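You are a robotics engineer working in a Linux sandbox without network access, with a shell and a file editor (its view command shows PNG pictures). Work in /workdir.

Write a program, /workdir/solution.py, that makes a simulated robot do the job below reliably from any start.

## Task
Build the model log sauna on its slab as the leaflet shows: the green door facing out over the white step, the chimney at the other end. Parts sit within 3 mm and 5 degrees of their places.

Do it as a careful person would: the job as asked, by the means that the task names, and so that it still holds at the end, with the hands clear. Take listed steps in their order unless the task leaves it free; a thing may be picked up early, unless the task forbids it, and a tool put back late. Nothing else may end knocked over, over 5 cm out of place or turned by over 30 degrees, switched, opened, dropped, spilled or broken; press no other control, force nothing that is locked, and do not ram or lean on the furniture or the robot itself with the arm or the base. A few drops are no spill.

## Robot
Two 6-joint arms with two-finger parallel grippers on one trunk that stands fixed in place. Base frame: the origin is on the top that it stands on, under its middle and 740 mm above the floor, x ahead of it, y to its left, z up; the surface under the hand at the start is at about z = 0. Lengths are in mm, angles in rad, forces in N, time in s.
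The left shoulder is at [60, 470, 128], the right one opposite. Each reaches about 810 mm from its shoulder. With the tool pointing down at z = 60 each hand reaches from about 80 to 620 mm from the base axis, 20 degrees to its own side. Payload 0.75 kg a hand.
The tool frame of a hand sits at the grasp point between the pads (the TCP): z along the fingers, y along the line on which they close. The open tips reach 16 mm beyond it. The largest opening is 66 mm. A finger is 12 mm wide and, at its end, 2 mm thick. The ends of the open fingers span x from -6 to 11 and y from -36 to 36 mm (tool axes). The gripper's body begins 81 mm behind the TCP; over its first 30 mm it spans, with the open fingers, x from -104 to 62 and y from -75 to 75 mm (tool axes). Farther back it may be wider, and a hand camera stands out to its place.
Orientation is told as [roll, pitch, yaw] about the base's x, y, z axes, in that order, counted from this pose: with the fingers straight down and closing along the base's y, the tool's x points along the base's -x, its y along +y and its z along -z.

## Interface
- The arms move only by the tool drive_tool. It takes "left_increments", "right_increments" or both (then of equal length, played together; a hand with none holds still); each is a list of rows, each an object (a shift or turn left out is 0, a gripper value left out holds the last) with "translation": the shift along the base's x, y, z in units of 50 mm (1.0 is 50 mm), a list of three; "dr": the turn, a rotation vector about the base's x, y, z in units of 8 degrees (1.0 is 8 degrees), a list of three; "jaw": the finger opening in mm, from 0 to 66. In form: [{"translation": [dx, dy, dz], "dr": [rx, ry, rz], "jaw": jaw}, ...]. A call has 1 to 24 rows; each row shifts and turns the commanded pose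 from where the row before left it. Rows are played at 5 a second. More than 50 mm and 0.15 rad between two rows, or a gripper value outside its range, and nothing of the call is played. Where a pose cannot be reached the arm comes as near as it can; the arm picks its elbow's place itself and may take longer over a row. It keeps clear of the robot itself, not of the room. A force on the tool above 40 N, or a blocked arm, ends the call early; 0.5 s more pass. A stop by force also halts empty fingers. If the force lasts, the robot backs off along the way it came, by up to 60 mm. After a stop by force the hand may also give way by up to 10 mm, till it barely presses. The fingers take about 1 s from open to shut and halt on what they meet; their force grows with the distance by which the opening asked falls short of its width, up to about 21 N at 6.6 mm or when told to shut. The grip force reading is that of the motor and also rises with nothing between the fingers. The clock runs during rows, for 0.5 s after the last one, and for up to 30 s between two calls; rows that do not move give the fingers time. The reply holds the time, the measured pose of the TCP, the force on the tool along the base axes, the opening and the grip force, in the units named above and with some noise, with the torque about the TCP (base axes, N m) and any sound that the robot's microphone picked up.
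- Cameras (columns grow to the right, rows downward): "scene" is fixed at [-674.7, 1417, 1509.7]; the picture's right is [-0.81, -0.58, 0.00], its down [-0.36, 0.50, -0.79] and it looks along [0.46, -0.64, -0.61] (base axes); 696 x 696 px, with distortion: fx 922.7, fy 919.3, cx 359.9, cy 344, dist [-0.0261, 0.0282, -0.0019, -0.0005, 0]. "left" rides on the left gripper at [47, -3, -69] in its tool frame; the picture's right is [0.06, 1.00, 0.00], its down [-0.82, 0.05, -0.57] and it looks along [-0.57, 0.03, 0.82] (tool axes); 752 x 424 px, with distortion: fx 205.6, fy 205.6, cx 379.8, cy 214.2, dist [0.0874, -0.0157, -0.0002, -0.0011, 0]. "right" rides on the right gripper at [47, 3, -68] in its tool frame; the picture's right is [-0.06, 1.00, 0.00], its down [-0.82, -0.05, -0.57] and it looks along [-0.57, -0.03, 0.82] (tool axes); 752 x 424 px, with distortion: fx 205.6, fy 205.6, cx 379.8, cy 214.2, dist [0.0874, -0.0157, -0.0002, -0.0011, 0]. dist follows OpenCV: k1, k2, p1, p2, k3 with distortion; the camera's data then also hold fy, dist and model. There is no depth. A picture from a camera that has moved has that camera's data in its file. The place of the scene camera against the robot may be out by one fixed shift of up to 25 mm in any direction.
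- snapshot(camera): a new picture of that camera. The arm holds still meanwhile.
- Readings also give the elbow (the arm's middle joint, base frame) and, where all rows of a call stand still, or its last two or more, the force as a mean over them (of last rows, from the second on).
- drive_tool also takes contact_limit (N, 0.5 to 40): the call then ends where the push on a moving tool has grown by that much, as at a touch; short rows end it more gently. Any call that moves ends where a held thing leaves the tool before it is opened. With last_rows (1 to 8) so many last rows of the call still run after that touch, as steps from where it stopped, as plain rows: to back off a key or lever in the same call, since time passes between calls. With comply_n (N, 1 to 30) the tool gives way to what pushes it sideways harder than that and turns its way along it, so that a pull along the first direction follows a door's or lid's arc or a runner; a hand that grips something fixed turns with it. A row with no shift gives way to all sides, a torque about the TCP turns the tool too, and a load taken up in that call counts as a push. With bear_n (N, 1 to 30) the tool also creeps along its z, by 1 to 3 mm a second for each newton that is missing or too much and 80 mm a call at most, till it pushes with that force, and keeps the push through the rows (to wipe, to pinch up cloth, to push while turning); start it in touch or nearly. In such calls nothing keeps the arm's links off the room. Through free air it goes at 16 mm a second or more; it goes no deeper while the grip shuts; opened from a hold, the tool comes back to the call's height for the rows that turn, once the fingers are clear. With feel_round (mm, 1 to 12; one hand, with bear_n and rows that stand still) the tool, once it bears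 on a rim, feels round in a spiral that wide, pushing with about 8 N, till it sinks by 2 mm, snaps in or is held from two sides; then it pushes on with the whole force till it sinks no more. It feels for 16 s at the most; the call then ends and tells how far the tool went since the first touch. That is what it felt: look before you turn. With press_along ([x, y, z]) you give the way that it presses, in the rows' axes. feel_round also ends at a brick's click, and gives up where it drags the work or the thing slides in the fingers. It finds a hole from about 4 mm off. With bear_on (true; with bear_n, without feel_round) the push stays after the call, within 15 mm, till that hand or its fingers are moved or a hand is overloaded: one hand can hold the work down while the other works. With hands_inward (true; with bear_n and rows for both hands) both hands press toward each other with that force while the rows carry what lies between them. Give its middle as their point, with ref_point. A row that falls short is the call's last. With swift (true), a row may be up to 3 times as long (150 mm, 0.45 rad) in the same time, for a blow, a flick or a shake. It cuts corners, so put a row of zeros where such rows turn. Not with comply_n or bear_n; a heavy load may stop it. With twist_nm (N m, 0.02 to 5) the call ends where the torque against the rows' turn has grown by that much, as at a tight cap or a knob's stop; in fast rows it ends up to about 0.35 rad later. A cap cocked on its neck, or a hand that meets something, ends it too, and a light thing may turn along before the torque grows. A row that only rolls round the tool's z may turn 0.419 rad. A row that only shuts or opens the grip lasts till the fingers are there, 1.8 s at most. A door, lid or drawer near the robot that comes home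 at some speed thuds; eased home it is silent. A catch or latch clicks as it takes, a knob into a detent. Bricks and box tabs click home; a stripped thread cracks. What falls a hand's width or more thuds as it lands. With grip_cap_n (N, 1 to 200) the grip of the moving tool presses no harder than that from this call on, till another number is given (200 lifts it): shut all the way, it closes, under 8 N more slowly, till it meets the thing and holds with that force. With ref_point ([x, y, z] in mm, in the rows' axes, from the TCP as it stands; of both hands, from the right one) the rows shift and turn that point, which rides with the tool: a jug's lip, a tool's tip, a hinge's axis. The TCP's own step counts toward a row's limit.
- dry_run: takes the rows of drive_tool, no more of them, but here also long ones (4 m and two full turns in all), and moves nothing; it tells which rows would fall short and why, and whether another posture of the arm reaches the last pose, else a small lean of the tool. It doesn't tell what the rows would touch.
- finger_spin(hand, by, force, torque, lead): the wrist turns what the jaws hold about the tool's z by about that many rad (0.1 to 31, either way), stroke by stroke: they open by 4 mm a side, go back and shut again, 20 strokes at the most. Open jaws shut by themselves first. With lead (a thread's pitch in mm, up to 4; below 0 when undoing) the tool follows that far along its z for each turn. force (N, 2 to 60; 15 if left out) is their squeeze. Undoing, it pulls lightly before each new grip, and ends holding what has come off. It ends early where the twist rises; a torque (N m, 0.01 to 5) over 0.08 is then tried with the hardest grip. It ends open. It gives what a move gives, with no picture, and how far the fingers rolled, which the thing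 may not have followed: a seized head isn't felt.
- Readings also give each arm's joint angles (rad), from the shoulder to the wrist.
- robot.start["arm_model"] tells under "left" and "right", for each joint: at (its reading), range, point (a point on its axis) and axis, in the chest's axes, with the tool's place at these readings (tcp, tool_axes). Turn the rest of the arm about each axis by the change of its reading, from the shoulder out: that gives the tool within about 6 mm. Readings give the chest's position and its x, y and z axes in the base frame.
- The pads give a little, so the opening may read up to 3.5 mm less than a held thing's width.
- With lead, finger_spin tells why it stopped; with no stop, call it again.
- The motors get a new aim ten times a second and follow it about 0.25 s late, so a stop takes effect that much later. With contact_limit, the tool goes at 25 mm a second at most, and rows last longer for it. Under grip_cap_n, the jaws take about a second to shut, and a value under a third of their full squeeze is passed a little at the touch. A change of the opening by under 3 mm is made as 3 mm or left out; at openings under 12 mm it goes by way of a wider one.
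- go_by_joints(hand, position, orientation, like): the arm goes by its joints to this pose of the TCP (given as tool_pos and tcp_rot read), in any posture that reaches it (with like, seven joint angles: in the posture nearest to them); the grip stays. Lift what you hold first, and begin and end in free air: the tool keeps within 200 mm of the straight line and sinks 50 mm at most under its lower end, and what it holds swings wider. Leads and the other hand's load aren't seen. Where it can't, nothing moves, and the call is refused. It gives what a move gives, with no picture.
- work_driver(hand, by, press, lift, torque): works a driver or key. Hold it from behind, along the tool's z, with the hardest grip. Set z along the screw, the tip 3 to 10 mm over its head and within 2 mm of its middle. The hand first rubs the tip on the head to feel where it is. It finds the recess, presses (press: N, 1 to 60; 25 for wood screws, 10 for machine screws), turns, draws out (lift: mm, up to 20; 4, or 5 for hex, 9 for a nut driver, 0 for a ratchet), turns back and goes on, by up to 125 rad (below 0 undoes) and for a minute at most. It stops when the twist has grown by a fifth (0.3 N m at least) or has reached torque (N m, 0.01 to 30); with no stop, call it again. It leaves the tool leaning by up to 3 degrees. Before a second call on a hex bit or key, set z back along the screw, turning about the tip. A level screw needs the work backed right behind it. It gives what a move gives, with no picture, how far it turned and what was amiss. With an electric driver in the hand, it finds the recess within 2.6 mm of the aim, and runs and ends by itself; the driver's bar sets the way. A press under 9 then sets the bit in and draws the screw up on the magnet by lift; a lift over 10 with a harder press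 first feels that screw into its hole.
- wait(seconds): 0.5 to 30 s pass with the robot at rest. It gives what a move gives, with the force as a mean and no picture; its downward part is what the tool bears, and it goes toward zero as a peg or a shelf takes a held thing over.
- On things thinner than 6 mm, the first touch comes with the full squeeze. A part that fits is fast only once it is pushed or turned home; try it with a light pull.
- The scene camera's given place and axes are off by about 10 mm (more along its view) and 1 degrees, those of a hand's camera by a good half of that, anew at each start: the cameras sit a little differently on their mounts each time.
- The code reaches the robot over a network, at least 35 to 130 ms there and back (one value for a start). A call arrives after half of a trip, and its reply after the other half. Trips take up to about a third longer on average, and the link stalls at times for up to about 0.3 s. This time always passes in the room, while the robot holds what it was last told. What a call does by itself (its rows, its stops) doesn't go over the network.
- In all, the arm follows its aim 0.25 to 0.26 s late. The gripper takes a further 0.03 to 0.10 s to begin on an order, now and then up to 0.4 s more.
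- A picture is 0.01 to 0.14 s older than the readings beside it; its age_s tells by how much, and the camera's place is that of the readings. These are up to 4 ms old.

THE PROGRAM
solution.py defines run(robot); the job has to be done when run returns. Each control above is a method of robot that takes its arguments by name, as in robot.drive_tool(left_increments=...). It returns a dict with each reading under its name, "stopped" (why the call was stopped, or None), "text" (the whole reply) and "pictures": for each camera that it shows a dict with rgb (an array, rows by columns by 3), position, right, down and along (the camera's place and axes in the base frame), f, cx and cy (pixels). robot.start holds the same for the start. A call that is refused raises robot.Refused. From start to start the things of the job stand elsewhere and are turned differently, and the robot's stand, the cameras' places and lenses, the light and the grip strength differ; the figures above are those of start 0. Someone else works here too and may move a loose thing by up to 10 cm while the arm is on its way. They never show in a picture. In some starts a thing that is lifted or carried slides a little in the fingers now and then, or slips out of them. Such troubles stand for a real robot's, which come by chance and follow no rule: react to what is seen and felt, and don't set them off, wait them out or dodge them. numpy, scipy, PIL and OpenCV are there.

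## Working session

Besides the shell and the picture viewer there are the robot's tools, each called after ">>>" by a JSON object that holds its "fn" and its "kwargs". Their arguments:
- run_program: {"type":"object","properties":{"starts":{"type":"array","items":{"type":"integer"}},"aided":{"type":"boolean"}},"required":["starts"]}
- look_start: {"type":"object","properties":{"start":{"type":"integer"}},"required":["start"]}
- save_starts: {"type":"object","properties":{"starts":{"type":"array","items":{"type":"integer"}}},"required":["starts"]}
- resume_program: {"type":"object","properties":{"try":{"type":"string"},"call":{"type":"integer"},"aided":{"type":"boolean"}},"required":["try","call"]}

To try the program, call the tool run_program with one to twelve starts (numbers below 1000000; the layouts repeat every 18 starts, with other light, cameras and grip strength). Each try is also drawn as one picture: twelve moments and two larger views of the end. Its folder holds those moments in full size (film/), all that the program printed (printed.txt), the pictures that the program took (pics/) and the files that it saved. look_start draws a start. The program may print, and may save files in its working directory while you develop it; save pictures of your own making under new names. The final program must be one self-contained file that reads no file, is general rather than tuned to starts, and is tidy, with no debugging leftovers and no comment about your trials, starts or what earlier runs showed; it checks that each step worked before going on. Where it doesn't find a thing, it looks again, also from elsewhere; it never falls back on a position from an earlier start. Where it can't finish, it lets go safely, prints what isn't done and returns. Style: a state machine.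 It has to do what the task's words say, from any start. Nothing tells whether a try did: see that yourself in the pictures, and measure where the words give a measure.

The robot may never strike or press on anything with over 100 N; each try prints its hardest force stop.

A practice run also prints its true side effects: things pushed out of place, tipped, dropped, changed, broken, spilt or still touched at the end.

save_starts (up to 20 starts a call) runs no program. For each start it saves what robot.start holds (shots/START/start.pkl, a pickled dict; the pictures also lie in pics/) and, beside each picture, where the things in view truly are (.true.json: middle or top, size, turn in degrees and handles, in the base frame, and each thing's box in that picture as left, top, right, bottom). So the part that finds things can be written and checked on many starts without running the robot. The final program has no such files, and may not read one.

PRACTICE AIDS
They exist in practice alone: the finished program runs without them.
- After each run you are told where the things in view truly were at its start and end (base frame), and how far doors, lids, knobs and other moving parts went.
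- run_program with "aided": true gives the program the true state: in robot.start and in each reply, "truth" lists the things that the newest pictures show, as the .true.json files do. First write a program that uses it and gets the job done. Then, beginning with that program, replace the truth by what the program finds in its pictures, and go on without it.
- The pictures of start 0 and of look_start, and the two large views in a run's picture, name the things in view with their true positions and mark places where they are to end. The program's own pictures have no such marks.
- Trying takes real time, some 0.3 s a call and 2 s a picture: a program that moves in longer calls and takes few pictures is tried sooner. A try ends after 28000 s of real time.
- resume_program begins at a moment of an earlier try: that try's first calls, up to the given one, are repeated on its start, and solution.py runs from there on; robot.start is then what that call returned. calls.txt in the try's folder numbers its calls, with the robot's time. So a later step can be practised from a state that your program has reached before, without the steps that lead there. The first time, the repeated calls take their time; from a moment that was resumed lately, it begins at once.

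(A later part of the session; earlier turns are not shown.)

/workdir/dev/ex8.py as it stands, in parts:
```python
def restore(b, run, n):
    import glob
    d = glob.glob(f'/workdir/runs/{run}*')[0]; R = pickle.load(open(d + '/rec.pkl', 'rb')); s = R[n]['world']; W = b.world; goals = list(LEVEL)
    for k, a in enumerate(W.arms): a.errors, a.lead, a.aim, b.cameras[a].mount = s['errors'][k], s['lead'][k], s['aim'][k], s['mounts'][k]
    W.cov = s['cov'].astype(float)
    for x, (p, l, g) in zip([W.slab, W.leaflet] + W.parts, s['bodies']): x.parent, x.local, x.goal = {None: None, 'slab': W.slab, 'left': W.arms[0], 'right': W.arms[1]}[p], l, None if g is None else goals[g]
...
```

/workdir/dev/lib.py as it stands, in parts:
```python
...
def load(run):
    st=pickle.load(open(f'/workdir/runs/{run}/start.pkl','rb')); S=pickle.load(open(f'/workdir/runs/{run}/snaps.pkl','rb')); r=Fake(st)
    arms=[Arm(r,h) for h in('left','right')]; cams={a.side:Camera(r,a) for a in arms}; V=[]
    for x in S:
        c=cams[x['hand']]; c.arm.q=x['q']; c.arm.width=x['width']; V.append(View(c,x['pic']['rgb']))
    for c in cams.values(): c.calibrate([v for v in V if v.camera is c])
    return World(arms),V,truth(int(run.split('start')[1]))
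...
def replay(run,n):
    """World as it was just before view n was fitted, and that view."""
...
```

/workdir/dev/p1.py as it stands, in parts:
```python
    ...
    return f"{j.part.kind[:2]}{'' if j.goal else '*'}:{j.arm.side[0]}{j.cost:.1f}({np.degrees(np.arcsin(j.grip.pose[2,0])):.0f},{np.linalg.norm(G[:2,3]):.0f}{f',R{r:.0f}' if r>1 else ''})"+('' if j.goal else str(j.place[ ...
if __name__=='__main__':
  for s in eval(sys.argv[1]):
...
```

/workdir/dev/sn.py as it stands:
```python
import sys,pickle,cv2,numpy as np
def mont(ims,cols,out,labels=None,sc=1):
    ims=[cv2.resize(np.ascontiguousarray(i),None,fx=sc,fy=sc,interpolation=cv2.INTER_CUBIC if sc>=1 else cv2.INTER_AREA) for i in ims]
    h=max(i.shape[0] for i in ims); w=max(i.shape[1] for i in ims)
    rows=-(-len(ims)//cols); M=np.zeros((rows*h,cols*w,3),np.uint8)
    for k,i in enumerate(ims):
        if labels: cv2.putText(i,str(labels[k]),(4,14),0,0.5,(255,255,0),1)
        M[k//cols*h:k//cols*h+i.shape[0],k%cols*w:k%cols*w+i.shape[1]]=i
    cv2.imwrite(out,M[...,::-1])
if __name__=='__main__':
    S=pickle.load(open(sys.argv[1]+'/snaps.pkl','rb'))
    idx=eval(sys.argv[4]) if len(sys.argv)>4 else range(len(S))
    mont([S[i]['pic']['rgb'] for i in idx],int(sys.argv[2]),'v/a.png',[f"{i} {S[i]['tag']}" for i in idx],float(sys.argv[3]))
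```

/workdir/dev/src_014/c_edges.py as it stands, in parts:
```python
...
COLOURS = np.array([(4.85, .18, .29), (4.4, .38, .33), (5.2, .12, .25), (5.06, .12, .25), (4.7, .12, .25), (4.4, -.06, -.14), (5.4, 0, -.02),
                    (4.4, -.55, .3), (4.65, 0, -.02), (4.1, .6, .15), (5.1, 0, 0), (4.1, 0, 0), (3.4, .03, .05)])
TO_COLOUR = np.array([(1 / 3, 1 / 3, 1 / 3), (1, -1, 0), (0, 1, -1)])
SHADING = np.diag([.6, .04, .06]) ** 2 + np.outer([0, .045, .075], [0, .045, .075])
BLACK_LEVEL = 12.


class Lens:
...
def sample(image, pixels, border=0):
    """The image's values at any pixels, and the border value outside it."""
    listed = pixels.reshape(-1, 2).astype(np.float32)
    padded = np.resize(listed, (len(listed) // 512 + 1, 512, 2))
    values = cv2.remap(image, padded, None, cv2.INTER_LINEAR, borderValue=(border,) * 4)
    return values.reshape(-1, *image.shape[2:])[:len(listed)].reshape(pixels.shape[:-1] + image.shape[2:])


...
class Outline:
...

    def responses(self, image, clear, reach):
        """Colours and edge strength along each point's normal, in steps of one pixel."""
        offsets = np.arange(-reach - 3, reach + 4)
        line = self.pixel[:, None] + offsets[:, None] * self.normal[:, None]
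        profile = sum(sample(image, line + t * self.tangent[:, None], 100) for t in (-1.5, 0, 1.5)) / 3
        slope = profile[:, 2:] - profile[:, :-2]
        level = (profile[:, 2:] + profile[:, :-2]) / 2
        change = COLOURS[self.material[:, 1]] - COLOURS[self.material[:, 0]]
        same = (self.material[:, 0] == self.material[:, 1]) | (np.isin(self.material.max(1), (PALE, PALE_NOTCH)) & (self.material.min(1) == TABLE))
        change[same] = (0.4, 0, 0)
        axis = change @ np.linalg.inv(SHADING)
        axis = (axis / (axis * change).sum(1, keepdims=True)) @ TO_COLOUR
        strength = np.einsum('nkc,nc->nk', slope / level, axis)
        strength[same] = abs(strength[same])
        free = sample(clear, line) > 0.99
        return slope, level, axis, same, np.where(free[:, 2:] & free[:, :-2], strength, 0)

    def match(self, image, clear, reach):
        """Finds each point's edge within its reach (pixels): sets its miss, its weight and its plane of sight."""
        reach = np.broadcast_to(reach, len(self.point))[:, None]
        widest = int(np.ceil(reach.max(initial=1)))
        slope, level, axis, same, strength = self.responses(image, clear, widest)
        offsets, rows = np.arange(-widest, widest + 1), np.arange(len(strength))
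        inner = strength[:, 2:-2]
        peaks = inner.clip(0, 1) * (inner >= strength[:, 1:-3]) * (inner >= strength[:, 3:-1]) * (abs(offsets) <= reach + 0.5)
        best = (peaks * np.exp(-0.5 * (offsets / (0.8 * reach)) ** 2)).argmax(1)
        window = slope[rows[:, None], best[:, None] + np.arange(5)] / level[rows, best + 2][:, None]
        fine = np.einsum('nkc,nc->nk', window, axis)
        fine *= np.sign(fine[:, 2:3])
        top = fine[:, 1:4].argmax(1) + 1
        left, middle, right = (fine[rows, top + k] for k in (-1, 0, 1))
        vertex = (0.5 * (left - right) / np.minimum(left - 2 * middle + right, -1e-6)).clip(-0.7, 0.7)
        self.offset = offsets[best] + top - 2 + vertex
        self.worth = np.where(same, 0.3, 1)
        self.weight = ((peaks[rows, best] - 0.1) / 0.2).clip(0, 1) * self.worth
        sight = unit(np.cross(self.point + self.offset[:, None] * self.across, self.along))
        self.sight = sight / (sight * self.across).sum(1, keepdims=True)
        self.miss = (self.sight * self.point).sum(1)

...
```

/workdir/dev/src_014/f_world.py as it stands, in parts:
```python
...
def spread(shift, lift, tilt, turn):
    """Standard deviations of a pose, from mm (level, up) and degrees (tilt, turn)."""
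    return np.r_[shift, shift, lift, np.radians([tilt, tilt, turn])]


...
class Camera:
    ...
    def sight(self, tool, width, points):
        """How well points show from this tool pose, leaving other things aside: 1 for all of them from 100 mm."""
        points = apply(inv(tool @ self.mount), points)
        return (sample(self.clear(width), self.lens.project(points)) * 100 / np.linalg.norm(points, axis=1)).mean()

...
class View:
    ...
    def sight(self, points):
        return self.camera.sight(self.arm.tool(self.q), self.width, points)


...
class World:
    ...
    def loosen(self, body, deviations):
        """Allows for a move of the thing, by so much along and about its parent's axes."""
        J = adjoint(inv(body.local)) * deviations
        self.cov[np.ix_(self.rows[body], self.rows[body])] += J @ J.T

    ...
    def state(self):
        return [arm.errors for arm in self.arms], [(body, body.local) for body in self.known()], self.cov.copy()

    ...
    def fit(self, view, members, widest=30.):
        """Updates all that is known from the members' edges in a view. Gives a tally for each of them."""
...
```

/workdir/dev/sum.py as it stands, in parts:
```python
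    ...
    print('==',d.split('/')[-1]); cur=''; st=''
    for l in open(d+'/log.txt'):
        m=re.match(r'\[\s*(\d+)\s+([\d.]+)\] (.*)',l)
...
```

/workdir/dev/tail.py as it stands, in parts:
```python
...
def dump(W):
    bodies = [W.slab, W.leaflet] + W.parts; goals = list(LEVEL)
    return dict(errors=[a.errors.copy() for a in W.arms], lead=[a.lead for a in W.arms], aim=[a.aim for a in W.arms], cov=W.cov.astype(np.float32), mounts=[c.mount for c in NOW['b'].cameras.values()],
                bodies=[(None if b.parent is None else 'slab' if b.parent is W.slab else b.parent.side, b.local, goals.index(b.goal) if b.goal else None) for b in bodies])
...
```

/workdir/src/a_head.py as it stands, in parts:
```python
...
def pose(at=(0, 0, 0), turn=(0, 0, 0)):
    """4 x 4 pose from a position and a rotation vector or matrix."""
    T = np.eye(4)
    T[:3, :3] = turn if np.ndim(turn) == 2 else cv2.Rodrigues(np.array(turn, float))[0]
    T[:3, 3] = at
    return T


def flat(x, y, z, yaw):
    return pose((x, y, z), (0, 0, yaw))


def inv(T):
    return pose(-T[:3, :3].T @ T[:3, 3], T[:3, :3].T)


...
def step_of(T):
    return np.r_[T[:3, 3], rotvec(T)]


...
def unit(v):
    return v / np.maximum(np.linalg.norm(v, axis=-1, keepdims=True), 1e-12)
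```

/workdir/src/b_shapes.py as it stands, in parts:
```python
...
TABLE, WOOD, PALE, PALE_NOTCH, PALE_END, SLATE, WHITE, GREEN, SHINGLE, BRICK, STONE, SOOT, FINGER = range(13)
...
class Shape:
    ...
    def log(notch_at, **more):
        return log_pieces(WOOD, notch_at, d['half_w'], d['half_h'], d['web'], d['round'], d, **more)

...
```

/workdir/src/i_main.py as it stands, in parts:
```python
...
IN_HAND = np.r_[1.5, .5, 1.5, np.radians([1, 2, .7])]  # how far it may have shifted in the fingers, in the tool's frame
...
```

```bash
cd /workdir && export OMP_NUM_THREADS=1 && cat > dev/dry3.py <<'E'
exec(open('dev/lib.py').read())
B,F=pickle.load(open('dev/dry.pkl','rb'))
b=[(sg,T) for t,sg,T in B if not t]; TT=np.array([pose((-60,-470*sg,0))@T for sg,T in b]); rng=np.random.default_rng(0); SG=np.array([sg for sg,T in b])
x=np.r_[11,[-130.0, 45.0, -112.0,1.0, 37.0, -65.0,119.0, 27.0, -73.0],95,160,73]
def res(x,K,TT=TT):
    P=x[1:1+3*K].reshape(K,3); R=x[1+3*K:]; P=np.vstack([P,P*(1,-1,1)]); p=np.einsum('nij,kj->nki',TT[:,:3,:3],P)+TT[:,None,:3,3]
    return (np.hypot(np.linalg.norm(p[...,:2],axis=-1),(p[...,2]-x[0]).clip(0))-np.r_[R,R])
r=res(x,3); k=r.argmin(1)%3; r=r.min(1); h=np.degrees(np.arctan2(TT[:,1,3]*SG,TT[:,0,3]))
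im=np.full((500,1400,3),255,np.uint8)
for a,y,kk,sg in zip(h,r,k,SG): cv2.circle(im,(int(1050+a*10),int(250-y*10)),4,[(255,0,0),(0,160,0),(0,0,255)][kk],-1 if sg>0 else 1)
for a in range(-90,31,30): cv2.line(im,(1050+a*10,0),(1050+a*10,500),(200,200,200))
cv2.imwrite('v/a.png',im[...,::-1])
E
python dev/dry3.py
```

```text
(no output)
```

View /workdir/v/a.png

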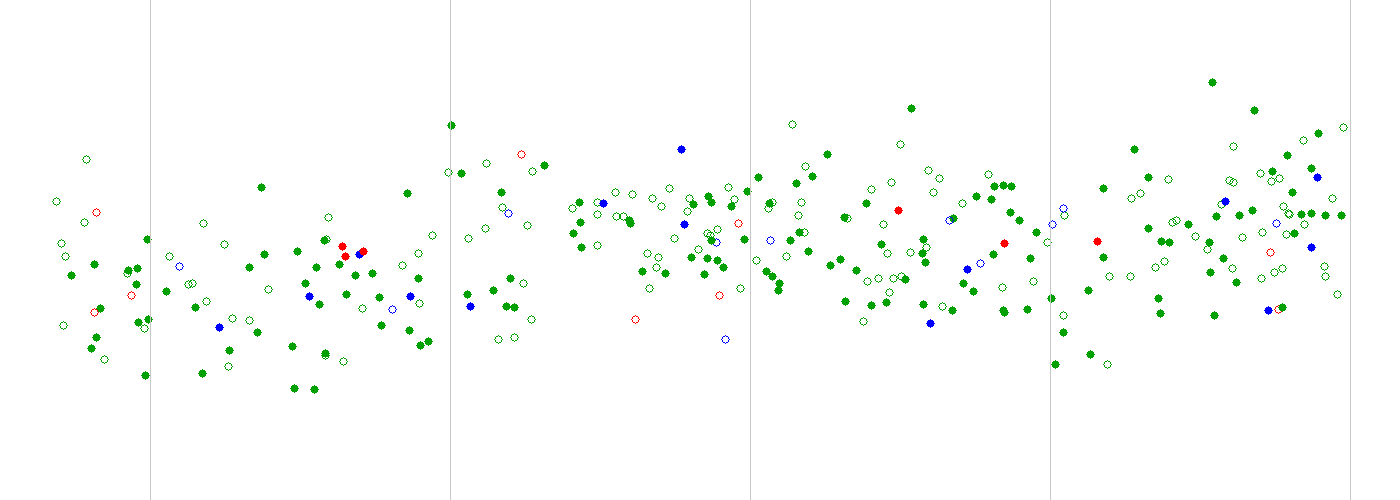

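```bash
cd /workdir && export OMP_NUM_THREADS=1 OPENBLAS_NUM_THREADS=1 && cat > dev/bm1.py <<'E'
"""Scores of true and false guesses in recorded approach and lift views."""
exec(open('dev/lib.py').read())
import re
ON_TABLE=spread(3,.1,.2,1.5); IN_HAND=np.r_[1.5,.5,1.5,np.radians([1,2,.7])]
def cases():
    for d in sorted(glob.glob('runs/016_*')+glob.glob('runs/014_*')):
        run=d[5:]; st=''; part=None; last=None
        for l in open(d+'/log.txt'):
            x=l[14:].strip()
            if x.isupper() and x.replace('_','').isalpha(): st=x; new=True
            m=re.match(r'JOB [a-z]+(\d+)',x)
            if m: part=int(m.group(1))
            m=re.match(r'fit v(\d+)',x)
            if m and st in('APPROACH','LIFT') and new:
                new=False
                if (st,part)!=last: yield run,int(m.group(1)),st,part
                last=(st,part)
if __name__=='__main__':
  out=[]; rng=np.random.default_rng(0); half=int(sys.argv[1]); C=list(cases())[half::2] if 0 else [c for i,c in enumerate(cases()) if (i//2)%2==half]
  for run,n,st,k in C:
    W,v=replay(run,n); p=W.parts[k]
    if p.parent is W.slab: continue
    s=W.state(); shifts=[]
    if st=='APPROACH':
        for _ in range(2): a=rng.uniform(0,6.3); shifts.append(pose(np.r_[np.cos(a),np.sin(a),0]*rng.uniform(25,70))@p.local@flat(0,0,0,rng.normal()*.15))
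    row=[]
    for K in eval(sys.argv[2]):
        UNSIGNED=K; r=[]
        for T in [None]+shifts:
            W.restore(s)
            if T is not None: p.local=T
            W.loosen(p,ON_TABLE if st=='APPROACH' else IN_HAND); t=W.fit(v,[p])[p]; r.append((t.score,t.seen,step_of(inv(dict(s[1])[p])@p.local)))
        row.append(r)
    out.append((run,n,st,p.kind,row))
  pickle.dump(out,open(f'/tmp/bm{half}.pkl','wb'))
E
python - <<'E'
s=open('/workdir/src/c_edges.py').read()
a=s.index("    def responses(self"); b=s.index("        sight = unit(np.cross(self.point + self.offset")
s=s[:a]+'''    def responses(self, image, clear, reach):
        """Edge strength along each point's normal, in steps of one pixel: as a change from one material to the other, and of brightness alone."""
        offsets = np.arange(-reach - 3, reach + 4)
        line = self.pixel[:, None] + offsets[:, None] * self.normal[:, None]
        profile = sum(sample(image, line + t * self.tangent[:, None], 100) for t in (-1.5, 0, 1.5)) / 3
        slope = profile[:, 2:] - profile[:, :-2]
        level = (profile[:, 2:] + profile[:, :-2]) / 2
        faint = (self.material[:, 0] == self.material[:, 1]) | (np.isin(self.material.max(1), (PALE, PALE_NOTCH)) & (self.material.min(1) == TABLE))
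        change = np.where(faint[:, None], 0, COLOURS[self.material[:, 1]] - COLOURS[self.material[:, 0]])
        axis = change @ np.linalg.inv(SHADING)
        axes = np.stack([axis / ((axis * change).sum(1, keepdims=True) + 1e-9), np.outer(np.where(faint, 2.5, UNSIGNED), (1, 0, 0))]) @ TO_COLOUR
        strength = np.einsum('nkc,anc->ank', slope / level, axes)
        strength[1] = abs(strength[1])
        free = sample(clear, line) > 0.99
        return slope, level, axes, faint, np.where(free[:, 2:] & free[:, :-2], strength, 0)

    def match(self, image, clear, reach):
        """Finds each point's edge within its reach (pixels): sets its miss, its weight and its plane of sight."""
        reach = np.broadcast_to(reach, len(self.point))[:, None]
        widest = int(np.ceil(reach.max(initial=1)))
        slope, level, axes, faint, strengths = self.responses(image, clear, widest)
        strength = strengths.max(0)
        offsets, rows = np.arange(-widest, widest + 1), np.arange(len(strength))
        inner = strength[:, 2:-2]
        peaks = inner.clip(0, 1) * (inner >= strength[:, 1:-3]) * (inner >= strength[:, 3:-1]) * (abs(offsets) <= reach + 0.5)
        best = (peaks * np.exp(-0.5 * (offsets / (0.8 * reach)) ** 2)).argmax(1)
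        window = slope[rows[:, None], best[:, None] + np.arange(5)] / level[rows, best + 2][:, None]
        fine = np.einsum('nkc,nc->nk', window, axes[strengths[:, rows, best + 2].argmax(0), rows])
        fine *= np.sign(fine[:, 2:3])
        top = fine[:, 1:4].argmax(1) + 1
        left, middle, right = (fine[rows, top + k] for k in (-1, 0, 1))
        vertex = (0.5 * (left - right) / np.minimum(left - 2 * middle + right, -1e-6)).clip(-0.7, 0.7)
        self.offset = offsets[best] + top - 2 + vertex
        self.worth = np.where(faint, 0.3, 1)
        self.weight = ((peaks[rows, best] - 0.1) / 0.2).clip(0, 1) * self.worth
'''+s[b:]
s=s.replace("BLACK_LEVEL = 12.\n","BLACK_LEVEL = 12.\nUNSIGNED = 0.\n")
open('/workdir/src/c_edges.py','w').write(s)
E
cat > dev/bm1v.py <<'E'
import pickle,numpy as np
np.set_printoptions(precision=2,suppress=True,linewidth=200)
O=pickle.load(open('/tmp/bm0.pkl','rb'))+pickle.load(open('/tmp/bm1.pkl','rb')); moved={('014_start14',20),('016_start189',20),('016_start192',25)}
for st in('APPROACH','LIFT'):
  for k in range(len(O[0][4])):
    S=[o for o in O if o[2]==st]; p=np.array([o[4][k][0][0] for o in S]); n=np.array([r[0] for o in S for r in o[4][k][1:]]+[0]); d=np.array([o[4][k][0][2][:3] for o in S])
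    print(st,k,len(S),'true',np.sort(p)[:14],np.median(p).round(2),'false',np.percentile(n,[50,75,90,95,99]),'shift',np.median(abs(d),0))
for o in sorted(O,key=lambda o:o[4][0][0][0])[:24]: print(*o[:4],np.array([r[0][0] for r in o[4]]),o[4][-1][0][2][:3])
E
(python dev/bm1.py 0 "(0,.8,1.4,2.)" & python dev/bm1.py 1 "(0,.8,1.4,2.)"; wait); python dev/bm1v.py
```

```text
APPROACH 0 196 true [0.04 0.12 0.14 0.15 0.26 0.31 0.34 0.42 0.42 0.44 0.47 0.51 0.52 0.53] 0.82 false [0.07 0.13 0.21 0.29 0.43] shift [0.29 0.38 0.4 ]
APPROACH 1 196 true [0.09 0.12 0.17 0.2  0.27 0.3  0.68 0.7  0.7  0.71 0.71 0.71 0.73 0.73] 0.9 false [0.1  0.18 0.27 0.33 0.47] shift [0.28 0.36 0.32]
APPROACH 2 196 true [0.12 0.13 0.15 0.21 0.31 0.32 0.67 0.68 0.71 0.71 0.72 0.74 0.74 0.75] 0.92 false [0.13 0.2  0.3  0.38 0.5 ] shift [0.28 0.38 0.3 ]
APPROACH 3 196 true [0.14 0.15 0.17 0.23 0.3  0.33 0.68 0.7  0.71 0.71 0.74 0.75 0.75 0.76] 0.92 false [0.15 0.23 0.33 0.4  0.52] shift [0.29 0.38 0.31]
LIFT 0 215 true [0.43 0.53 0.54 0.58 0.6  0.61 0.61 0.63 0.64 0.65 0.66 0.67 0.68 0.68] 0.9 false [0. 0. 0. 0. 0.] shift [0.23 0.1  0.29]
LIFT 1 215 true [0.45 0.53 0.54 0.61 0.61 0.62 0.67 0.68 0.68 0.68 0.7  0.7  0.72 0.73] 0.91 false [0. 0. 0. 0. 0.] shift [0.24 0.09 0.28]
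LIFT 2 215 true [0.47 0.58 0.59 0.61 0.63 0.67 0.68 0.68 0.71 0.72 0.73 0.77 0.77 0.77] 0.91 false [0. 0. 0. 0. 0.] shift [0.22 0.09 0.3 ]
LIFT 3 215 true [0.48 0.6  0.62 0.66 0.68 0.68 0.72 0.73 0.73 0.74 0.77 0.77 0.77 0.78] 0.93 false [0. 0. 0. 0. 0.] shift [0.2  0.1  0.29]
016_start189 20 APPROACH long [0.04 0.09 0.12 0.15] [1.2  4.76 0.05]
014_start6 25 APPROACH long [0.12 0.12 0.13 0.14] [-0.48 -3.92  0.04]
016_start190 60 APPROACH door [0.14 0.2  0.21 0.23] [ 0.95  0.91 -0.15]
016_start195 68 APPROACH long [0.15 0.17 0.15 0.17] [ 9.18 11.15  0.07]
014_start14 20 APPROACH long [0.26 0.27 0.31 0.3 ] [ 1.46 -8.1  -0.43]
016_start193 63 APPROACH gable [0.31 0.79 0.84 0.84] [-0.56 -0.31  0.49]
016_start192 25 APPROACH long [0.34 0.3  0.32 0.33] [ 1.08  1.71 -0.17]
016_start192 60 APPROACH short [0.42 0.81 0.83 0.85] [-0.16  1.31  1.72]
016_start181 81 APPROACH gable [0.42 0.86 0.9  0.94] [-1.1   0.36  0.25]
016_start184 53 LIFT door [0.43 0.45 0.47 0.48] [-0.62  0.14 -0.54]
014_start6 60 APPROACH short [0.44 0.84 0.96 0.99] [0.06 0.3  0.13]
016_start181 33 APPROACH short [0.47 0.88 0.89 0.91] [ 0.21 -0.18  0.08]
016_start197 81 APPROACH gable [0.51 0.81 0.87 0.91] [1.14 0.03 1.03]
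014_start16 54 APPROACH short [0.52 0.79 0.84 0.83] [-0.81 -1.25  0.32]
016_start187 70 APPROACH gable [0.53 0.89 0.92 0.93] [-0.15 -0.34 -0.11]
016_start189 91 LIFT roof [0.53 0.53 0.59 0.83] [1.01 1.9  1.87]
016_start193 21 LIFT beam [0.54 0.54 0.58 0.6 ] [0.32 0.1  0.14]
016_start184 84 APPROACH gable [0.55 0.92 0.93 0.94] [-0.2   0.14  0.55]
016_start195 82 APPROACH gable [0.56 0.71 0.85 0.9 ] [ 0.34  0.42 -0.13]
016_start185 35 APPROACH short [0.56 0.87 0.87 0.89] [-0.04  0.21  0.46]
016_start185 70 APPROACH gable [0.56 0.92 0.94 0.95] [-0.74 -0.87  0.77]
016_start184 133 LIFT roof [0.58 0.67 0.83 0.85] [0.33 0.09 0.25]
016_start184 45 APPROACH long [0.59 0.9  0.92 0.92] [ 0.66 -0.53  1.05]
016_start192 54 APPROACH long [0.59 0.86 0.91 0.93] [-1.16  0.37  0.17]
```

```bash
cd /workdir && wc -l src/*.py dev/*.py && cat dev/build.sh && cat src/a_*.py src/b_*.py
```

```text
    66 src/a_head.py
   134 src/b_shapes.py
   138 src/c_edges.py
    63 src/d_kin.py
   172 src/e_arm.py
   209 src/f_world.py
   125 src/g_find.py
   286 src/h_plan.py
   405 src/i_main.py
    25 dev/arm1.py
    25 dev/arm2.py
    23 dev/arm3.py
    11 dev/arm4.py
    11 dev/arm5.py
    22 dev/arm6.py
    13 dev/ba0.py
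    28 dev/ba1.py
    49 dev/ba2.py
    32 dev/ba3.py
    20 dev/ba3a.py
     6 dev/ba3v.py
    21 dev/base0.py
    39 dev/base1.py
    32 dev/base2.py
    12 dev/be1.py
    35 dev/bm1.py
     8 dev/bm1v.py
    10 dev/cal1.py
    28 dev/col1.py
    20 dev/dry1.py
    11 dev/dry2.py
    12 dev/dry3.py
    28 dev/ex1.py
    18 dev/ex2.py
    40 dev/ex3.py
    26 dev/ex4.py
    14 dev/ex5.py
    34 dev/ex6.py
    25 dev/ex7.py
    21 dev/ex8.py
    19 dev/ex9.py
    16 dev/f1.py
    15 dev/f2.py
    13 dev/f3.py
     9 dev/f4.py
    10 dev/f5.py
    10 dev/f6.py
     7 dev/f7.py
    54 dev/fing.py
    26 dev/geo.py
    12 dev/grip.py
     4 dev/hy.py
    12 dev/lay.py
    14 dev/lf1.py
    12 dev/lf2.py
    15 dev/lf3.py
    15 dev/lf4.py
    69 dev/lib.py
    15 dev/m1.py
    11 dev/m2.py
    35 dev/m3.py
     9 dev/m4.py
    10 dev/mo.py
    97 dev/mock.py
    17 dev/mont.py
    18 dev/ov.py
    21 dev/p1.py
    20 dev/p2.py
     8 dev/plot.py
    11 dev/r1.py
    11 dev/r2.py
    25 dev/reach.py
    14 dev/sag.py
    11 dev/sag2.py
    13 dev/sh1.py
    17 dev/sh2.py
    10 dev/sh3.py
    13 dev/sn.py
    21 dev/sum.py
    32 dev/t1.py
    89 dev/tail.py
    13 dev/vr.py
    10 dev/zoom.py
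  3180 total
#!/bin/sh
cd /workdir; cat src/*.py dev/tail.py "$@" > solution.py; python -c "import ast;ast.parse(open('solution.py').read())"
"""Builds the model log sauna with two arms, guided by their hand cameras."""
import itertools
from collections import namedtuple
from contextlib import suppress

import cv2
import numpy as np
from scipy.ndimage import distance_transform_edt, map_coordinates, maximum_filter1d
from scipy.optimize import least_squares
from scipy.spatial import ConvexHull
from scipy.spatial.transform import Rotation


# ---------------------------------------------------------------- poses

def pose(at=(0, 0, 0), turn=(0, 0, 0)):
    """4 x 4 pose from a position and a rotation vector or matrix."""
    T = np.eye(4)
    T[:3, :3] = turn if np.ndim(turn) == 2 else cv2.Rodrigues(np.array(turn, float))[0]
    T[:3, 3] = at
    return T


def flat(x, y, z, yaw):
    return pose((x, y, z), (0, 0, yaw))


def inv(T):
    return pose(-T[:3, :3].T @ T[:3, 3], T[:3, :3].T)


def apply(T, points):
    return np.asarray(points, float) @ T[:3, :3].T + T[:3, 3]


def rotvec(R):
    return Rotation.from_matrix(R[:3, :3]).as_rotvec()


def nudge(step):
    """Pose of a small step (shift, rotation vector)."""
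    return pose(step[:3], step[3:])


def step_of(T):
    return np.r_[T[:3, 3], rotvec(T)]


def adjoint(T):
    """Carries a small step from T's own frame into its parent's."""
    R = T[:3, :3]
    return np.block([[R, np.cross(T[:3, 3], R.T).T], [np.zeros((3, 3)), R]])


def yaw_of(T):
    return np.arctan2(T[1, 0], T[0, 0])


def wrap(angle, period=2 * np.pi):
    return (angle + period / 2) % period - period / 2


def unit(v):
    return v / np.maximum(np.linalg.norm(v, axis=-1, keepdims=True), 1e-12)


# ---------------------------------------------------------------- the kit's shapes (mm)

TABLE, WOOD, PALE, PALE_NOTCH, PALE_END, SLATE, WHITE, GREEN, SHINGLE, BRICK, STONE, SOOT, FINGER = range(13)

DIM = dict(half_w=10., half_h=11.7, web=6., round=6.3, notch=10.55, chamfer=1.5, short=55., long=70.,
           slab_x=89.6, slab_y=114.5, slab_t=17.9, house_y=8., step_x=24.9, step_y0=-108., step_y1=-84.5, step_h=7.,
           door_x=17., door_y0=-12.5, door_y1=-4.5, door_z=11.3,
           g_eave=18., g_top=55.7, g_slot=8.3, g_floor=43.7, b_w=7., b_h=8.5, b_web=3.95, b_round=4.4, b_notch=10.6, b_chamfer=1.35,
           r_x=92.3, r_y=104.9, r_slope=0.533, r_t=4.35, r_board=5.85, r_top=68.1, r_board_y=104.9, s_y=51.8, s_out=13.5, r_gap=13.5,
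           s_top=67.2, c_body=10., c_cap=12., c_cap_t=3.6, c_flue=6., c_h=46.,
           l_lean=170., l_top=295., l_half=210.)


class Shape:
    """A solid made of convex pieces, each given as (material, corner points)."""

    def __init__(self, pieces):
        self.planes, self.materials, ends, normals, sharp = [], [], [], [], []
        count = 0
        for material, points in pieces:
            hull = ConvexHull(np.array(points, float))
            faces = np.where((material == PALE) & (abs(hull.equations[:, 0]) > 0.9), PALE_END, material)
            planes, first = np.unique(hull.equations.round(6), axis=0, return_index=True)
            self.planes.append(planes)
            self.materials.append(faces[first])
            for face, corners in enumerate(hull.simplices):
                for k, other in enumerate(hull.neighbors[face]):
                    pair = hull.equations[[face, other], :3]
                    if other > face and pair[0] @ pair[1] < 0.9999:
                        ends.append(np.delete(corners, k) + count)
                        normals.append(pair)
                        sharp.append(pair[0] @ pair[1] < 0.65 or faces[face] != faces[other])
            count += len(points)
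        self.points = np.vstack([points for _, points in pieces]).astype(float)
        self.ends, self.normals, self.sharp = np.array(ends), np.array(normals), np.array(sharp)
        self.low, self.high = self.points.min(0), self.points.max(0)
        self.middle = (self.low + self.high) / 2
        wires = [np.linspace(a, b, int(np.linalg.norm(b - a) / 10) + 2) for a, b in self.points[self.ends]]
        self.wires = np.unique(np.vstack(wires).round(), axis=0)

    def depth(self, points):
        """How far points lie inside the solid; below zero, about how far outside."""
        return -np.min([(points @ planes[:, :3].T + planes[:, 3]).max(-1) for planes in self.planes], axis=0)

    def cast(self, origin, rays):
        """Distance, material and surface normal of each ray's first hit."""
        depth, material, normal = np.full(len(rays), np.inf), np.zeros(len(rays), int), np.zeros((len(rays), 3))
        with np.errstate(divide='ignore', invalid='ignore'):
            a, b = (self.low - origin) / rays, (self.high - origin) / rays
            near = np.flatnonzero(np.minimum(a, b).max(1).clip(0) <= np.maximum(a, b).min(1))
            for planes, made_of in zip(self.planes, self.materials) if len(near) else ():
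                slope = rays[near] @ planes[:, :3].T
                reach = -(planes[:, :3] @ origin + planes[:, 3]) / slope
                entries = np.where(slope < 0, reach, -np.inf)
                enter = entries.max(1)
                hit = (enter > 0) & (enter < np.where(slope >= 0, reach, np.inf).min(1)) & (enter < depth[near])
                face = entries[hit].argmax(1)
                depth[near[hit]], material[near[hit]], normal[near[hit]] = enter[hit], made_of[face], planes[face, :3]
        return depth, material, normal


def box(xs, ys, zs):
    return list(itertools.product(xs, ys, zs))


def log_pieces(material, notch_at, half_w, half_h, web, radius, d, floor=-np.inf):
    """A log along x about its own middle, notched from above and below near both ends."""
    arc = np.radians([0, 30, 60, 90])
    section = [(sy * (half_w - radius + radius * np.cos(a)), max(sz * (half_h - radius + radius * np.sin(a)), floor))
               for sy in (-1, 1) for sz in (-1, 1) for a in arc]
    lip = half_h - d['chamfer']

    def end(x, inward):
        return ([(x, y, np.clip(z, -lip, lip)) for y, z in section]
                + [(x + inward * d['chamfer'], y, z) for y, z in section])

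    inner, outer = notch_at - d['notch'], notch_at + d['notch']
    pieces = [(material, end(-inner, 1) + end(inner, -1))]
    for s in (-1, 1):
        pieces.append((material, end(s * outer, s) + [(s * (notch_at + 25), y, z) for y, z in section]))
        pieces.append((PALE_NOTCH if material == PALE else material, box((s * inner, s * outer), (-half_w, half_w), (max(-web, floor), web))))
    return pieces


def kit(d):
    """The shapes by name. Logs have their origin on their axis, all else under its middle."""
    def log(notch_at, **more):
        return log_pieces(WOOD, notch_at, d['half_w'], d['half_h'], d['web'], d['round'], d, **more)

    def prism(outline, half):
        return [(x, y, z) for x, z in outline for y in (-half, half)]

    slab = [(SLATE, box((-d['slab_x'], d['slab_x']), (-d['slab_y'], d['slab_y']), (0, d['slab_t']))),
            (WHITE, box((-d['step_x'], d['step_x']), (d['step_y0'], d['step_y1']), (d['slab_t'], d['slab_t'] + d['step_h'])))]
    for s in (-1, 1):
        slab += [(m, np.array(p) + (0, d['house_y'] + s * d['long'], 18)) for m, p in log(d['short'], floor=-1)]
    door = [(GREEN, box((-d['door_x'], d['door_x']), (d['door_y0'], d['door_y1']), (-d['door_z'], d['door_z'])))]
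    foot, inner, outer = d['half_h'] - d['web'], d['short'] - d['notch'], d['short'] + d['notch']
    gable = [prism([(-inner, 0), (inner, 0), (inner, foot), (-inner, foot)], 10),
             prism([(-d['g_slot'], foot), (d['g_slot'], foot), (d['g_slot'], d['g_floor']), (-d['g_slot'], d['g_floor'])], 10)]
    roof = [(SHINGLE, box((-d['r_board'], d['r_board']), ys, (d['r_x'] * d['r_slope'], d['r_top'])))
            for ys in ((-d['r_board_y'], d['s_y'] - d['r_gap']), (d['s_y'] + d['r_gap'], d['r_board_y']))]
    for s in (-1, 1):
        gable.append(prism([(s * outer, 0), (s * 80, 0), (s * 80, foot), (s * outer, foot)], 10))
        gable.append(prism([(s * d['g_slot'], foot), (s * 80, foot), (s * 80, d['g_eave']), (s * d['g_slot'], d['g_top'])], 10))
        peak, tilt = (d['r_x'] - d['r_t'] * d['r_slope']) * d['r_slope'], d['r_t'] * d['r_slope']
        roof.append((SHINGLE, prism([(0, peak), (0, peak + d['r_t'] + tilt * d['r_slope']), (s * d['r_x'], d['r_t']), (s * (d['r_x'] - tilt), 0)], d['r_y'])))
    socket = (-d['s_out'], d['s_out']), (d['s_y'] - d['s_out'], d['s_y'] + d['s_out'])
    roof += [(SHINGLE, box(*socket, (48, d['s_top'] - 0.1))), (STONE, box(*socket, (d['s_top'] - 0.1, d['s_top'])))]
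    body, cap, flue = [(-d[k], d[k]) for k in ('c_body', 'c_cap', 'c_flue')]
    chimney = [(BRICK, box(body, body, (0, d['c_h'] - d['c_cap_t']))), (SHINGLE, box(cap, cap, (d['c_h'] - d['c_cap_t'], d['c_h']))),
               (SOOT, box(flue, flue, (d['c_h'], d['c_h'] + 0.1)))]
    top = (d['l_lean'], d['l_top'])
    leaflet = [(WHITE, prism([(0, 0), (2, 0), top, (top[0] + 2, top[1])], d['l_half'])),
               (WHITE, box((1, 190), (-d['l_half'], d['l_half']), (0, 2)))]
    return dict(slab=slab, long=log(d['long']), short=log(d['short']), door=log(d['short']) + door,
                gable=[(WOOD, p) for p in gable], roof=roof, chimney=chimney, leaflet=leaflet,
                beam=log_pieces(PALE, d['long'], d['b_w'], d['b_h'], d['b_web'], d['b_round'], dict(notch=d['b_notch'], chamfer=d['b_chamfer'])))


KIT = dict(long=6, door=2, short=2, gable=2, beam=1, roof=1, chimney=1)
MARKS = dict(slab=WHITE, door=GREEN, roof=STONE, chimney=SOOT)      # what tells front from back, or top from bottom
SHAPES = {name: Shape(pieces) for name, pieces in kit(DIM).items()}


def finger(s):
    """All of a finger that can block the hand camera's view, in the tool's frame with the jaws shut."""
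    tip = [(x, s * y, 15.7) for x in (-2, 8) for y in (0, 1.5)]
    return Shape([(FINGER, tip + [(-26, s * 6, -50), (-26, s * 31, -50), (22, s * 31, -50), (22, s * 6, -50)]),
                  (FINGER, box((-40, 30), (s * 5.5, s * 120), (-47, -100)))])


FINGERS = [finger(-1), finger(1)]
FINGER_RIM = np.array([(-14.41, 3.35, -20), (-1.93, 0, 15.73), (8.04, 0, 15.73), (8.04, 1.38, 15.73), (15.26, 16.69, -20)])
```

```bash
cd /workdir && cat src/c_*.py src/d_*.py
```

```text
# ---------------------------------------------------------------- outlines in pictures

# Each material's brightness, red-to-green and green-to-blue ratio, as logarithms.
COLOURS = np.array([(4.85, .18, .29), (4.4, .38, .33), (5.2, .12, .25), (5.06, .12, .25), (4.7, .12, .25), (4.4, -.06, -.14), (5.4, 0, -.02),
                    (4.4, -.55, .3), (4.65, 0, -.02), (4.1, .6, .15), (5.1, 0, 0), (4.1, 0, 0), (3.4, .03, .05)])
TO_COLOUR = np.array([(1 / 3, 1 / 3, 1 / 3), (1, -1, 0), (0, 1, -1)])
SHADING = np.diag([.6, .04, .06]) ** 2 + np.outer([0, .045, .075], [0, .045, .075])
BLACK_LEVEL = 12.
UNSIGNED = 0.


class Lens:
    def __init__(self, picture):
        self.focal, self.centre = np.array([picture['f'], picture['fy']]), np.array([picture['cx'], picture['cy']])
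        self.dist, self.size = np.array(picture['dist'], float), np.array(picture['rgb'].shape[1::-1])
        matrix = np.array([[self.focal[0], 0, self.centre[0]], [0, self.focal[1], self.centre[1]], [0, 0, 1]])
        grid = np.stack(np.meshgrid(*[np.arange(1.5, n, 4) for n in self.size]), -1)
        until = (cv2.TERM_CRITERIA_COUNT, 50, 0)
        plane = cv2.undistortPointsIter(grid.reshape(-1, 1, 2), matrix, self.dist, None, None, until).reshape(grid.shape)
        self.rays = np.dstack([plane, np.ones(grid.shape[:2])])
        self.widest = (plane ** 2).sum(-1).max()

    def project(self, points):
        """Pixels of points in the camera's frame; far off the picture for those it cannot see."""
        x, y = np.moveaxis(points[..., :2] / np.maximum(points[..., 2:], 1e-6), -1, 0)
        k1, k2, p1, p2, k3 = self.dist
        r2 = x * x + y * y
        gain = 1 + r2 * (k1 + r2 * (k2 + r2 * k3))
        bent = np.stack([x * gain + 2 * p1 * x * y + p2 * (r2 + 2 * x * x), y * gain + p1 * (r2 + 2 * y * y) + 2 * p2 * x * y], -1)
        return np.where((r2 < self.widest)[..., None], bent * self.focal + self.centre, -1e4)


def sample(image, pixels, border=0):
    """The image's values at any pixels, and the border value outside it."""
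    listed = pixels.reshape(-1, 2).astype(np.float32)
    padded = np.resize(listed, (len(listed) // 512 + 1, 512, 2))
    values = cv2.remap(image, padded, None, cv2.INTER_LINEAR, borderValue=(border,) * 4)
    return values.reshape(-1, *image.shape[2:])[:len(listed)].reshape(pixels.shape[:-1] + image.shape[2:])


def cast(scene, rays):
    """First hit of each ray among the (shape, pose in the camera's frame) of a scene."""
    depth, material = np.full(len(rays), np.inf), np.full(len(rays), TABLE)
    normal, index = np.zeros((len(rays), 3)), np.full(len(rays), -1)
    for k, (shape, T) in enumerate(scene):
        d, m, n = shape.cast(inv(T)[:3, 3], rays @ T[:3, :3])
        hit = d < depth
        depth[hit], material[hit], normal[hit], index[hit] = d[hit], m[hit], n[hit] @ T[:3, :3].T, k
    return depth, material, normal, index


class Outline:
    """Points on the visible edges of some members of a scene, and the materials on both sides."""

    def __init__(self, lens, clear, scene, members, spacing=5.):
        columns = []
        for k in members:
            shape, T = scene[k]
            a, b = shape.points[shape.ends.T]
            facing = np.einsum('efk,ek->ef', shape.normals, inv(T)[:3, 3] - a) > 0
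            edges = np.flatnonzero((facing[:, 0] != facing[:, 1]) | (facing[:, 0] & shape.sharp))
            length = np.linalg.norm(b - a, axis=1)[edges]
            counts = np.where(length > 2.4, np.ceil(length / 1.2), 0).astype(int)
            edge = np.repeat(edges, counts)
            share = np.concatenate([np.zeros(0)] + [(np.arange(n) + 0.5) / n for n in counts])
            local = a[edge] + share[:, None] * (b - a)[edge]
            columns.append((np.full(len(edge), k), edge, share, local, apply(T, local), unit(b - a)[edge] @ T[:3, :3].T))
        self.member, self.edge, self.share, self.local, self.point, self.along = map(np.concatenate, zip(*columns))
        self.pixel = lens.project(self.point)
        self.tangent = (lens.project(self.point + 0.05 * self.along) - self.pixel) / 0.05
        stride = 1.2 * np.linalg.norm(self.tangent, axis=1)
        seen = (self.pixel > 0).all(1) & (self.pixel < lens.size - 1).all(1) & (stride > 0.15) & (stride < 100)
        travelled = np.cumsum(np.where(seen, stride, 0)) // spacing
        self.keep(seen & (np.diff(travelled, prepend=-1) > 0))
        self.keep(sample(clear, self.pixel) > 0.99)
        self.tangent = unit(self.tangent)
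        self.normal = self.tangent[:, ::-1] * (1, -1)
        across = unit(np.cross(self.point, self.along))
        rate = ((lens.project(self.point + 0.05 * across) - self.pixel) * self.normal).sum(1) / 0.05
        rate = np.where(abs(rate) > 1e-3, rate, 1e-3)[:, None]
        self.across, self.sight = across / rate, across * rate
        sides = [cast(scene, self.point + s * 0.04 * self.across) for s in (-1, 1)]
        depth, self.material, normal, index = (np.stack(pair, 1) for pair in zip(*sides))
        distance = np.linalg.norm(self.point, axis=1)
        behind = (depth.clip(0, 9) - 1) * distance[:, None]
        near = np.minimum(behind[:, 0], behind[:, 1])
        self.step = abs(behind[:, 0] - behind[:, 1]) > 3
        differ = self.step | (self.material[:, 0] != self.material[:, 1]) | ((normal[:, 0] * normal[:, 1]).sum(1) < 0.65)
        own = ((index == self.member[:, None]) & (behind < 9)).any(1)
        self.keep((near > -1.5) & own & differ)

    def keep(self, chosen):
        vars(self).update({name: column[chosen] for name, column in vars(self).items()})

    def responses(self, image, clear, reach):
        """Edge strength along each point's normal, in steps of one pixel: as a change from one material to the other, and of brightness alone."""
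        offsets = np.arange(-reach - 3, reach + 4)
        line = self.pixel[:, None] + offsets[:, None] * self.normal[:, None]
        profile = sum(sample(image, line + t * self.tangent[:, None], 100) for t in (-1.5, 0, 1.5)) / 3
        slope = profile[:, 2:] - profile[:, :-2]
        level = (profile[:, 2:] + profile[:, :-2]) / 2
        faint = (self.material[:, 0] == self.material[:, 1]) | (np.isin(self.material.max(1), (PALE, PALE_NOTCH)) & (self.material.min(1) == TABLE))
        change = np.where(faint[:, None], 0, COLOURS[self.material[:, 1]] - COLOURS[self.material[:, 0]])
        axis = change @ np.linalg.inv(SHADING)
        axes = np.stack([axis / ((axis * change).sum(1, keepdims=True) + 1e-9), np.outer(np.where(faint, 2.5, UNSIGNED), (1, 0, 0))]) @ TO_COLOUR
        strength = np.einsum('nkc,anc->ank', slope / level, axes)
        strength[1] = abs(strength[1])
        free = sample(clear, line) > 0.99
        return slope, level, axes, faint, np.where(free[:, 2:] & free[:, :-2], strength, 0)

    def match(self, image, clear, reach):
        """Finds each point's edge within its reach (pixels): sets its miss, its weight and its plane of sight."""
        reach = np.broadcast_to(reach, len(self.point))[:, None]
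        widest = int(np.ceil(reach.max(initial=1)))
        slope, level, axes, faint, strengths = self.responses(image, clear, widest)
        strength = strengths.max(0)
        offsets, rows = np.arange(-widest, widest + 1), np.arange(len(strength))
        inner = strength[:, 2:-2]
        peaks = inner.clip(0, 1) * (inner >= strength[:, 1:-3]) * (inner >= strength[:, 3:-1]) * (abs(offsets) <= reach + 0.5)
        best = (peaks * np.exp(-0.5 * (offsets / (0.8 * reach)) ** 2)).argmax(1)
        window = slope[rows[:, None], best[:, None] + np.arange(5)] / level[rows, best + 2][:, None]
        fine = np.einsum('nkc,nc->nk', window, axes[strengths[:, rows, best + 2].argmax(0), rows])
        fine *= np.sign(fine[:, 2:3])
        top = fine[:, 1:4].argmax(1) + 1
        left, middle, right = (fine[rows, top + k] for k in (-1, 0, 1))
        vertex = (0.5 * (left - right) / np.minimum(left - 2 * middle + right, -1e-6)).clip(-0.7, 0.7)
        self.offset = offsets[best] + top - 2 + vertex
        self.worth = np.where(faint, 0.3, 1)
        self.weight = ((peaks[rows, best] - 0.1) / 0.2).clip(0, 1) * self.worth
        sight = unit(np.cross(self.point + self.offset[:, None] * self.across, self.along))
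        self.sight = sight / (sight * self.across).sum(1, keepdims=True)
        self.miss = (self.sight * self.point).sum(1)

    def slopes(self):
        """How each point's miss changes as its thing steps along and about the camera's axes."""
        return np.c_[self.sight, np.cross(self.point, self.sight)]


# ---------------------------------------------------------------- arm kinematics

JOINTS = [0, 1, 3, 4, 5, 6]
DOWN = np.diag([-1., 1., -1., 1.])


class Chain:
    """Kinematics of one arm, taken from the robot's own description of it."""

    def __init__(self, start, side):
        model = start['arm_model'][side]
        chest = pose(start['chest position'])
        axes, points = unit(np.array(model['axis'])[JOINTS]), apply(chest, np.array(model['point'])[JOINTS])
        self.limits = np.array(model['range'])[JOINTS]
        T, zero_axes, zero_points = np.eye(4), [], []
        for axis, point, angle in zip(axes, points, np.array(model['at'])[JOINTS]):
            zero_axes.append(T[:3, :3] @ axis)
            zero_points.append(apply(T, point))
            T = T @ pose(point) @ pose(turn=-angle * axis) @ pose(-point)
        self.sign = np.round(np.sum(zero_axes, axis=1))
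        self.shoulder = zero_points[1].round()
        self.upper = (zero_points[2] - self.shoulder) * (1, 0, 1)
        self.fore = np.linalg.norm(zero_points[4] - zero_points[2])
        self.hand = np.linalg.norm(apply(chest, model['tcp']) - points[4])

    def frames(self, q):
        """The frame of each joint and, last, of the tool."""
        T, frames = np.eye(4), []
        offsets = [self.shoulder, (0, 0, 0), self.upper, (0, 0, self.fore), (0, 0, 0), (0, 0, 0)]
        for offset, axis, angle in zip(offsets, np.eye(3)[[2, 1, 1, 2, 1, 2]], q * self.sign):
            T = T @ pose(offset, axis * angle)
            frames.append(T)
        return frames + [T @ pose((0, 0, self.hand))]

    def tool(self, q):
        return self.frames(q)[-1]

    def jacobian(self, q):
        """The tool's step, in its own frame, for a turn of each joint."""
        *joints, tool = self.frames(q)
        return np.array([adjoint(inv(tool) @ T)[:, 3 + k] * s for T, k, s in zip(joints, (2, 1, 1, 2, 1, 2), self.sign)]).T

    def slack(self, T):
        """How far the wrist could still be stretched out at this tool pose."""
        return np.linalg.norm(self.upper) + self.fore - np.linalg.norm(T[:3, 3] - self.hand * T[:3, 2] - self.shoulder)

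    def solve(self, T):
        """Joint angles, elbow up, that reach the pose or come nearest to it."""
        wrist = T[:3, 3] - self.hand * T[:3, 2] - self.shoulder
        upper, far = np.linalg.norm(self.upper), np.linalg.norm(wrist)
        heading, lean = np.arctan2(wrist[1], wrist[0]), np.arctan2(np.hypot(*wrist[:2]), wrist[2])
        first = lean - np.arccos(np.clip((far ** 2 + upper ** 2 - self.fore ** 2) / (2 * far * upper), -1, 1))
        second = lean + np.arccos(np.clip((far ** 2 - upper ** 2 + self.fore ** 2) / (2 * far * self.fore), -1, 1))
        M = (pose(turn=(0, 0, heading)) @ pose(turn=(0, second, 0)))[:3, :3].T @ T[:3, :3]
        shoulder = first - np.arctan2(self.upper[0], self.upper[2])
        return self.sign * [heading, shoulder, second - shoulder, np.arctan2(M[1, 2], M[0, 2]),
                            np.arccos(np.clip(M[2, 2], -1, 1)), np.arctan2(M[2, 1], -M[2, 0])]


def read_tool(reply, side):
    return pose(reply[side + '_tool_pos'], Rotation.from_euler('xyz', reply[side + '_tcp_rot']).as_matrix()) @ DOWN
```

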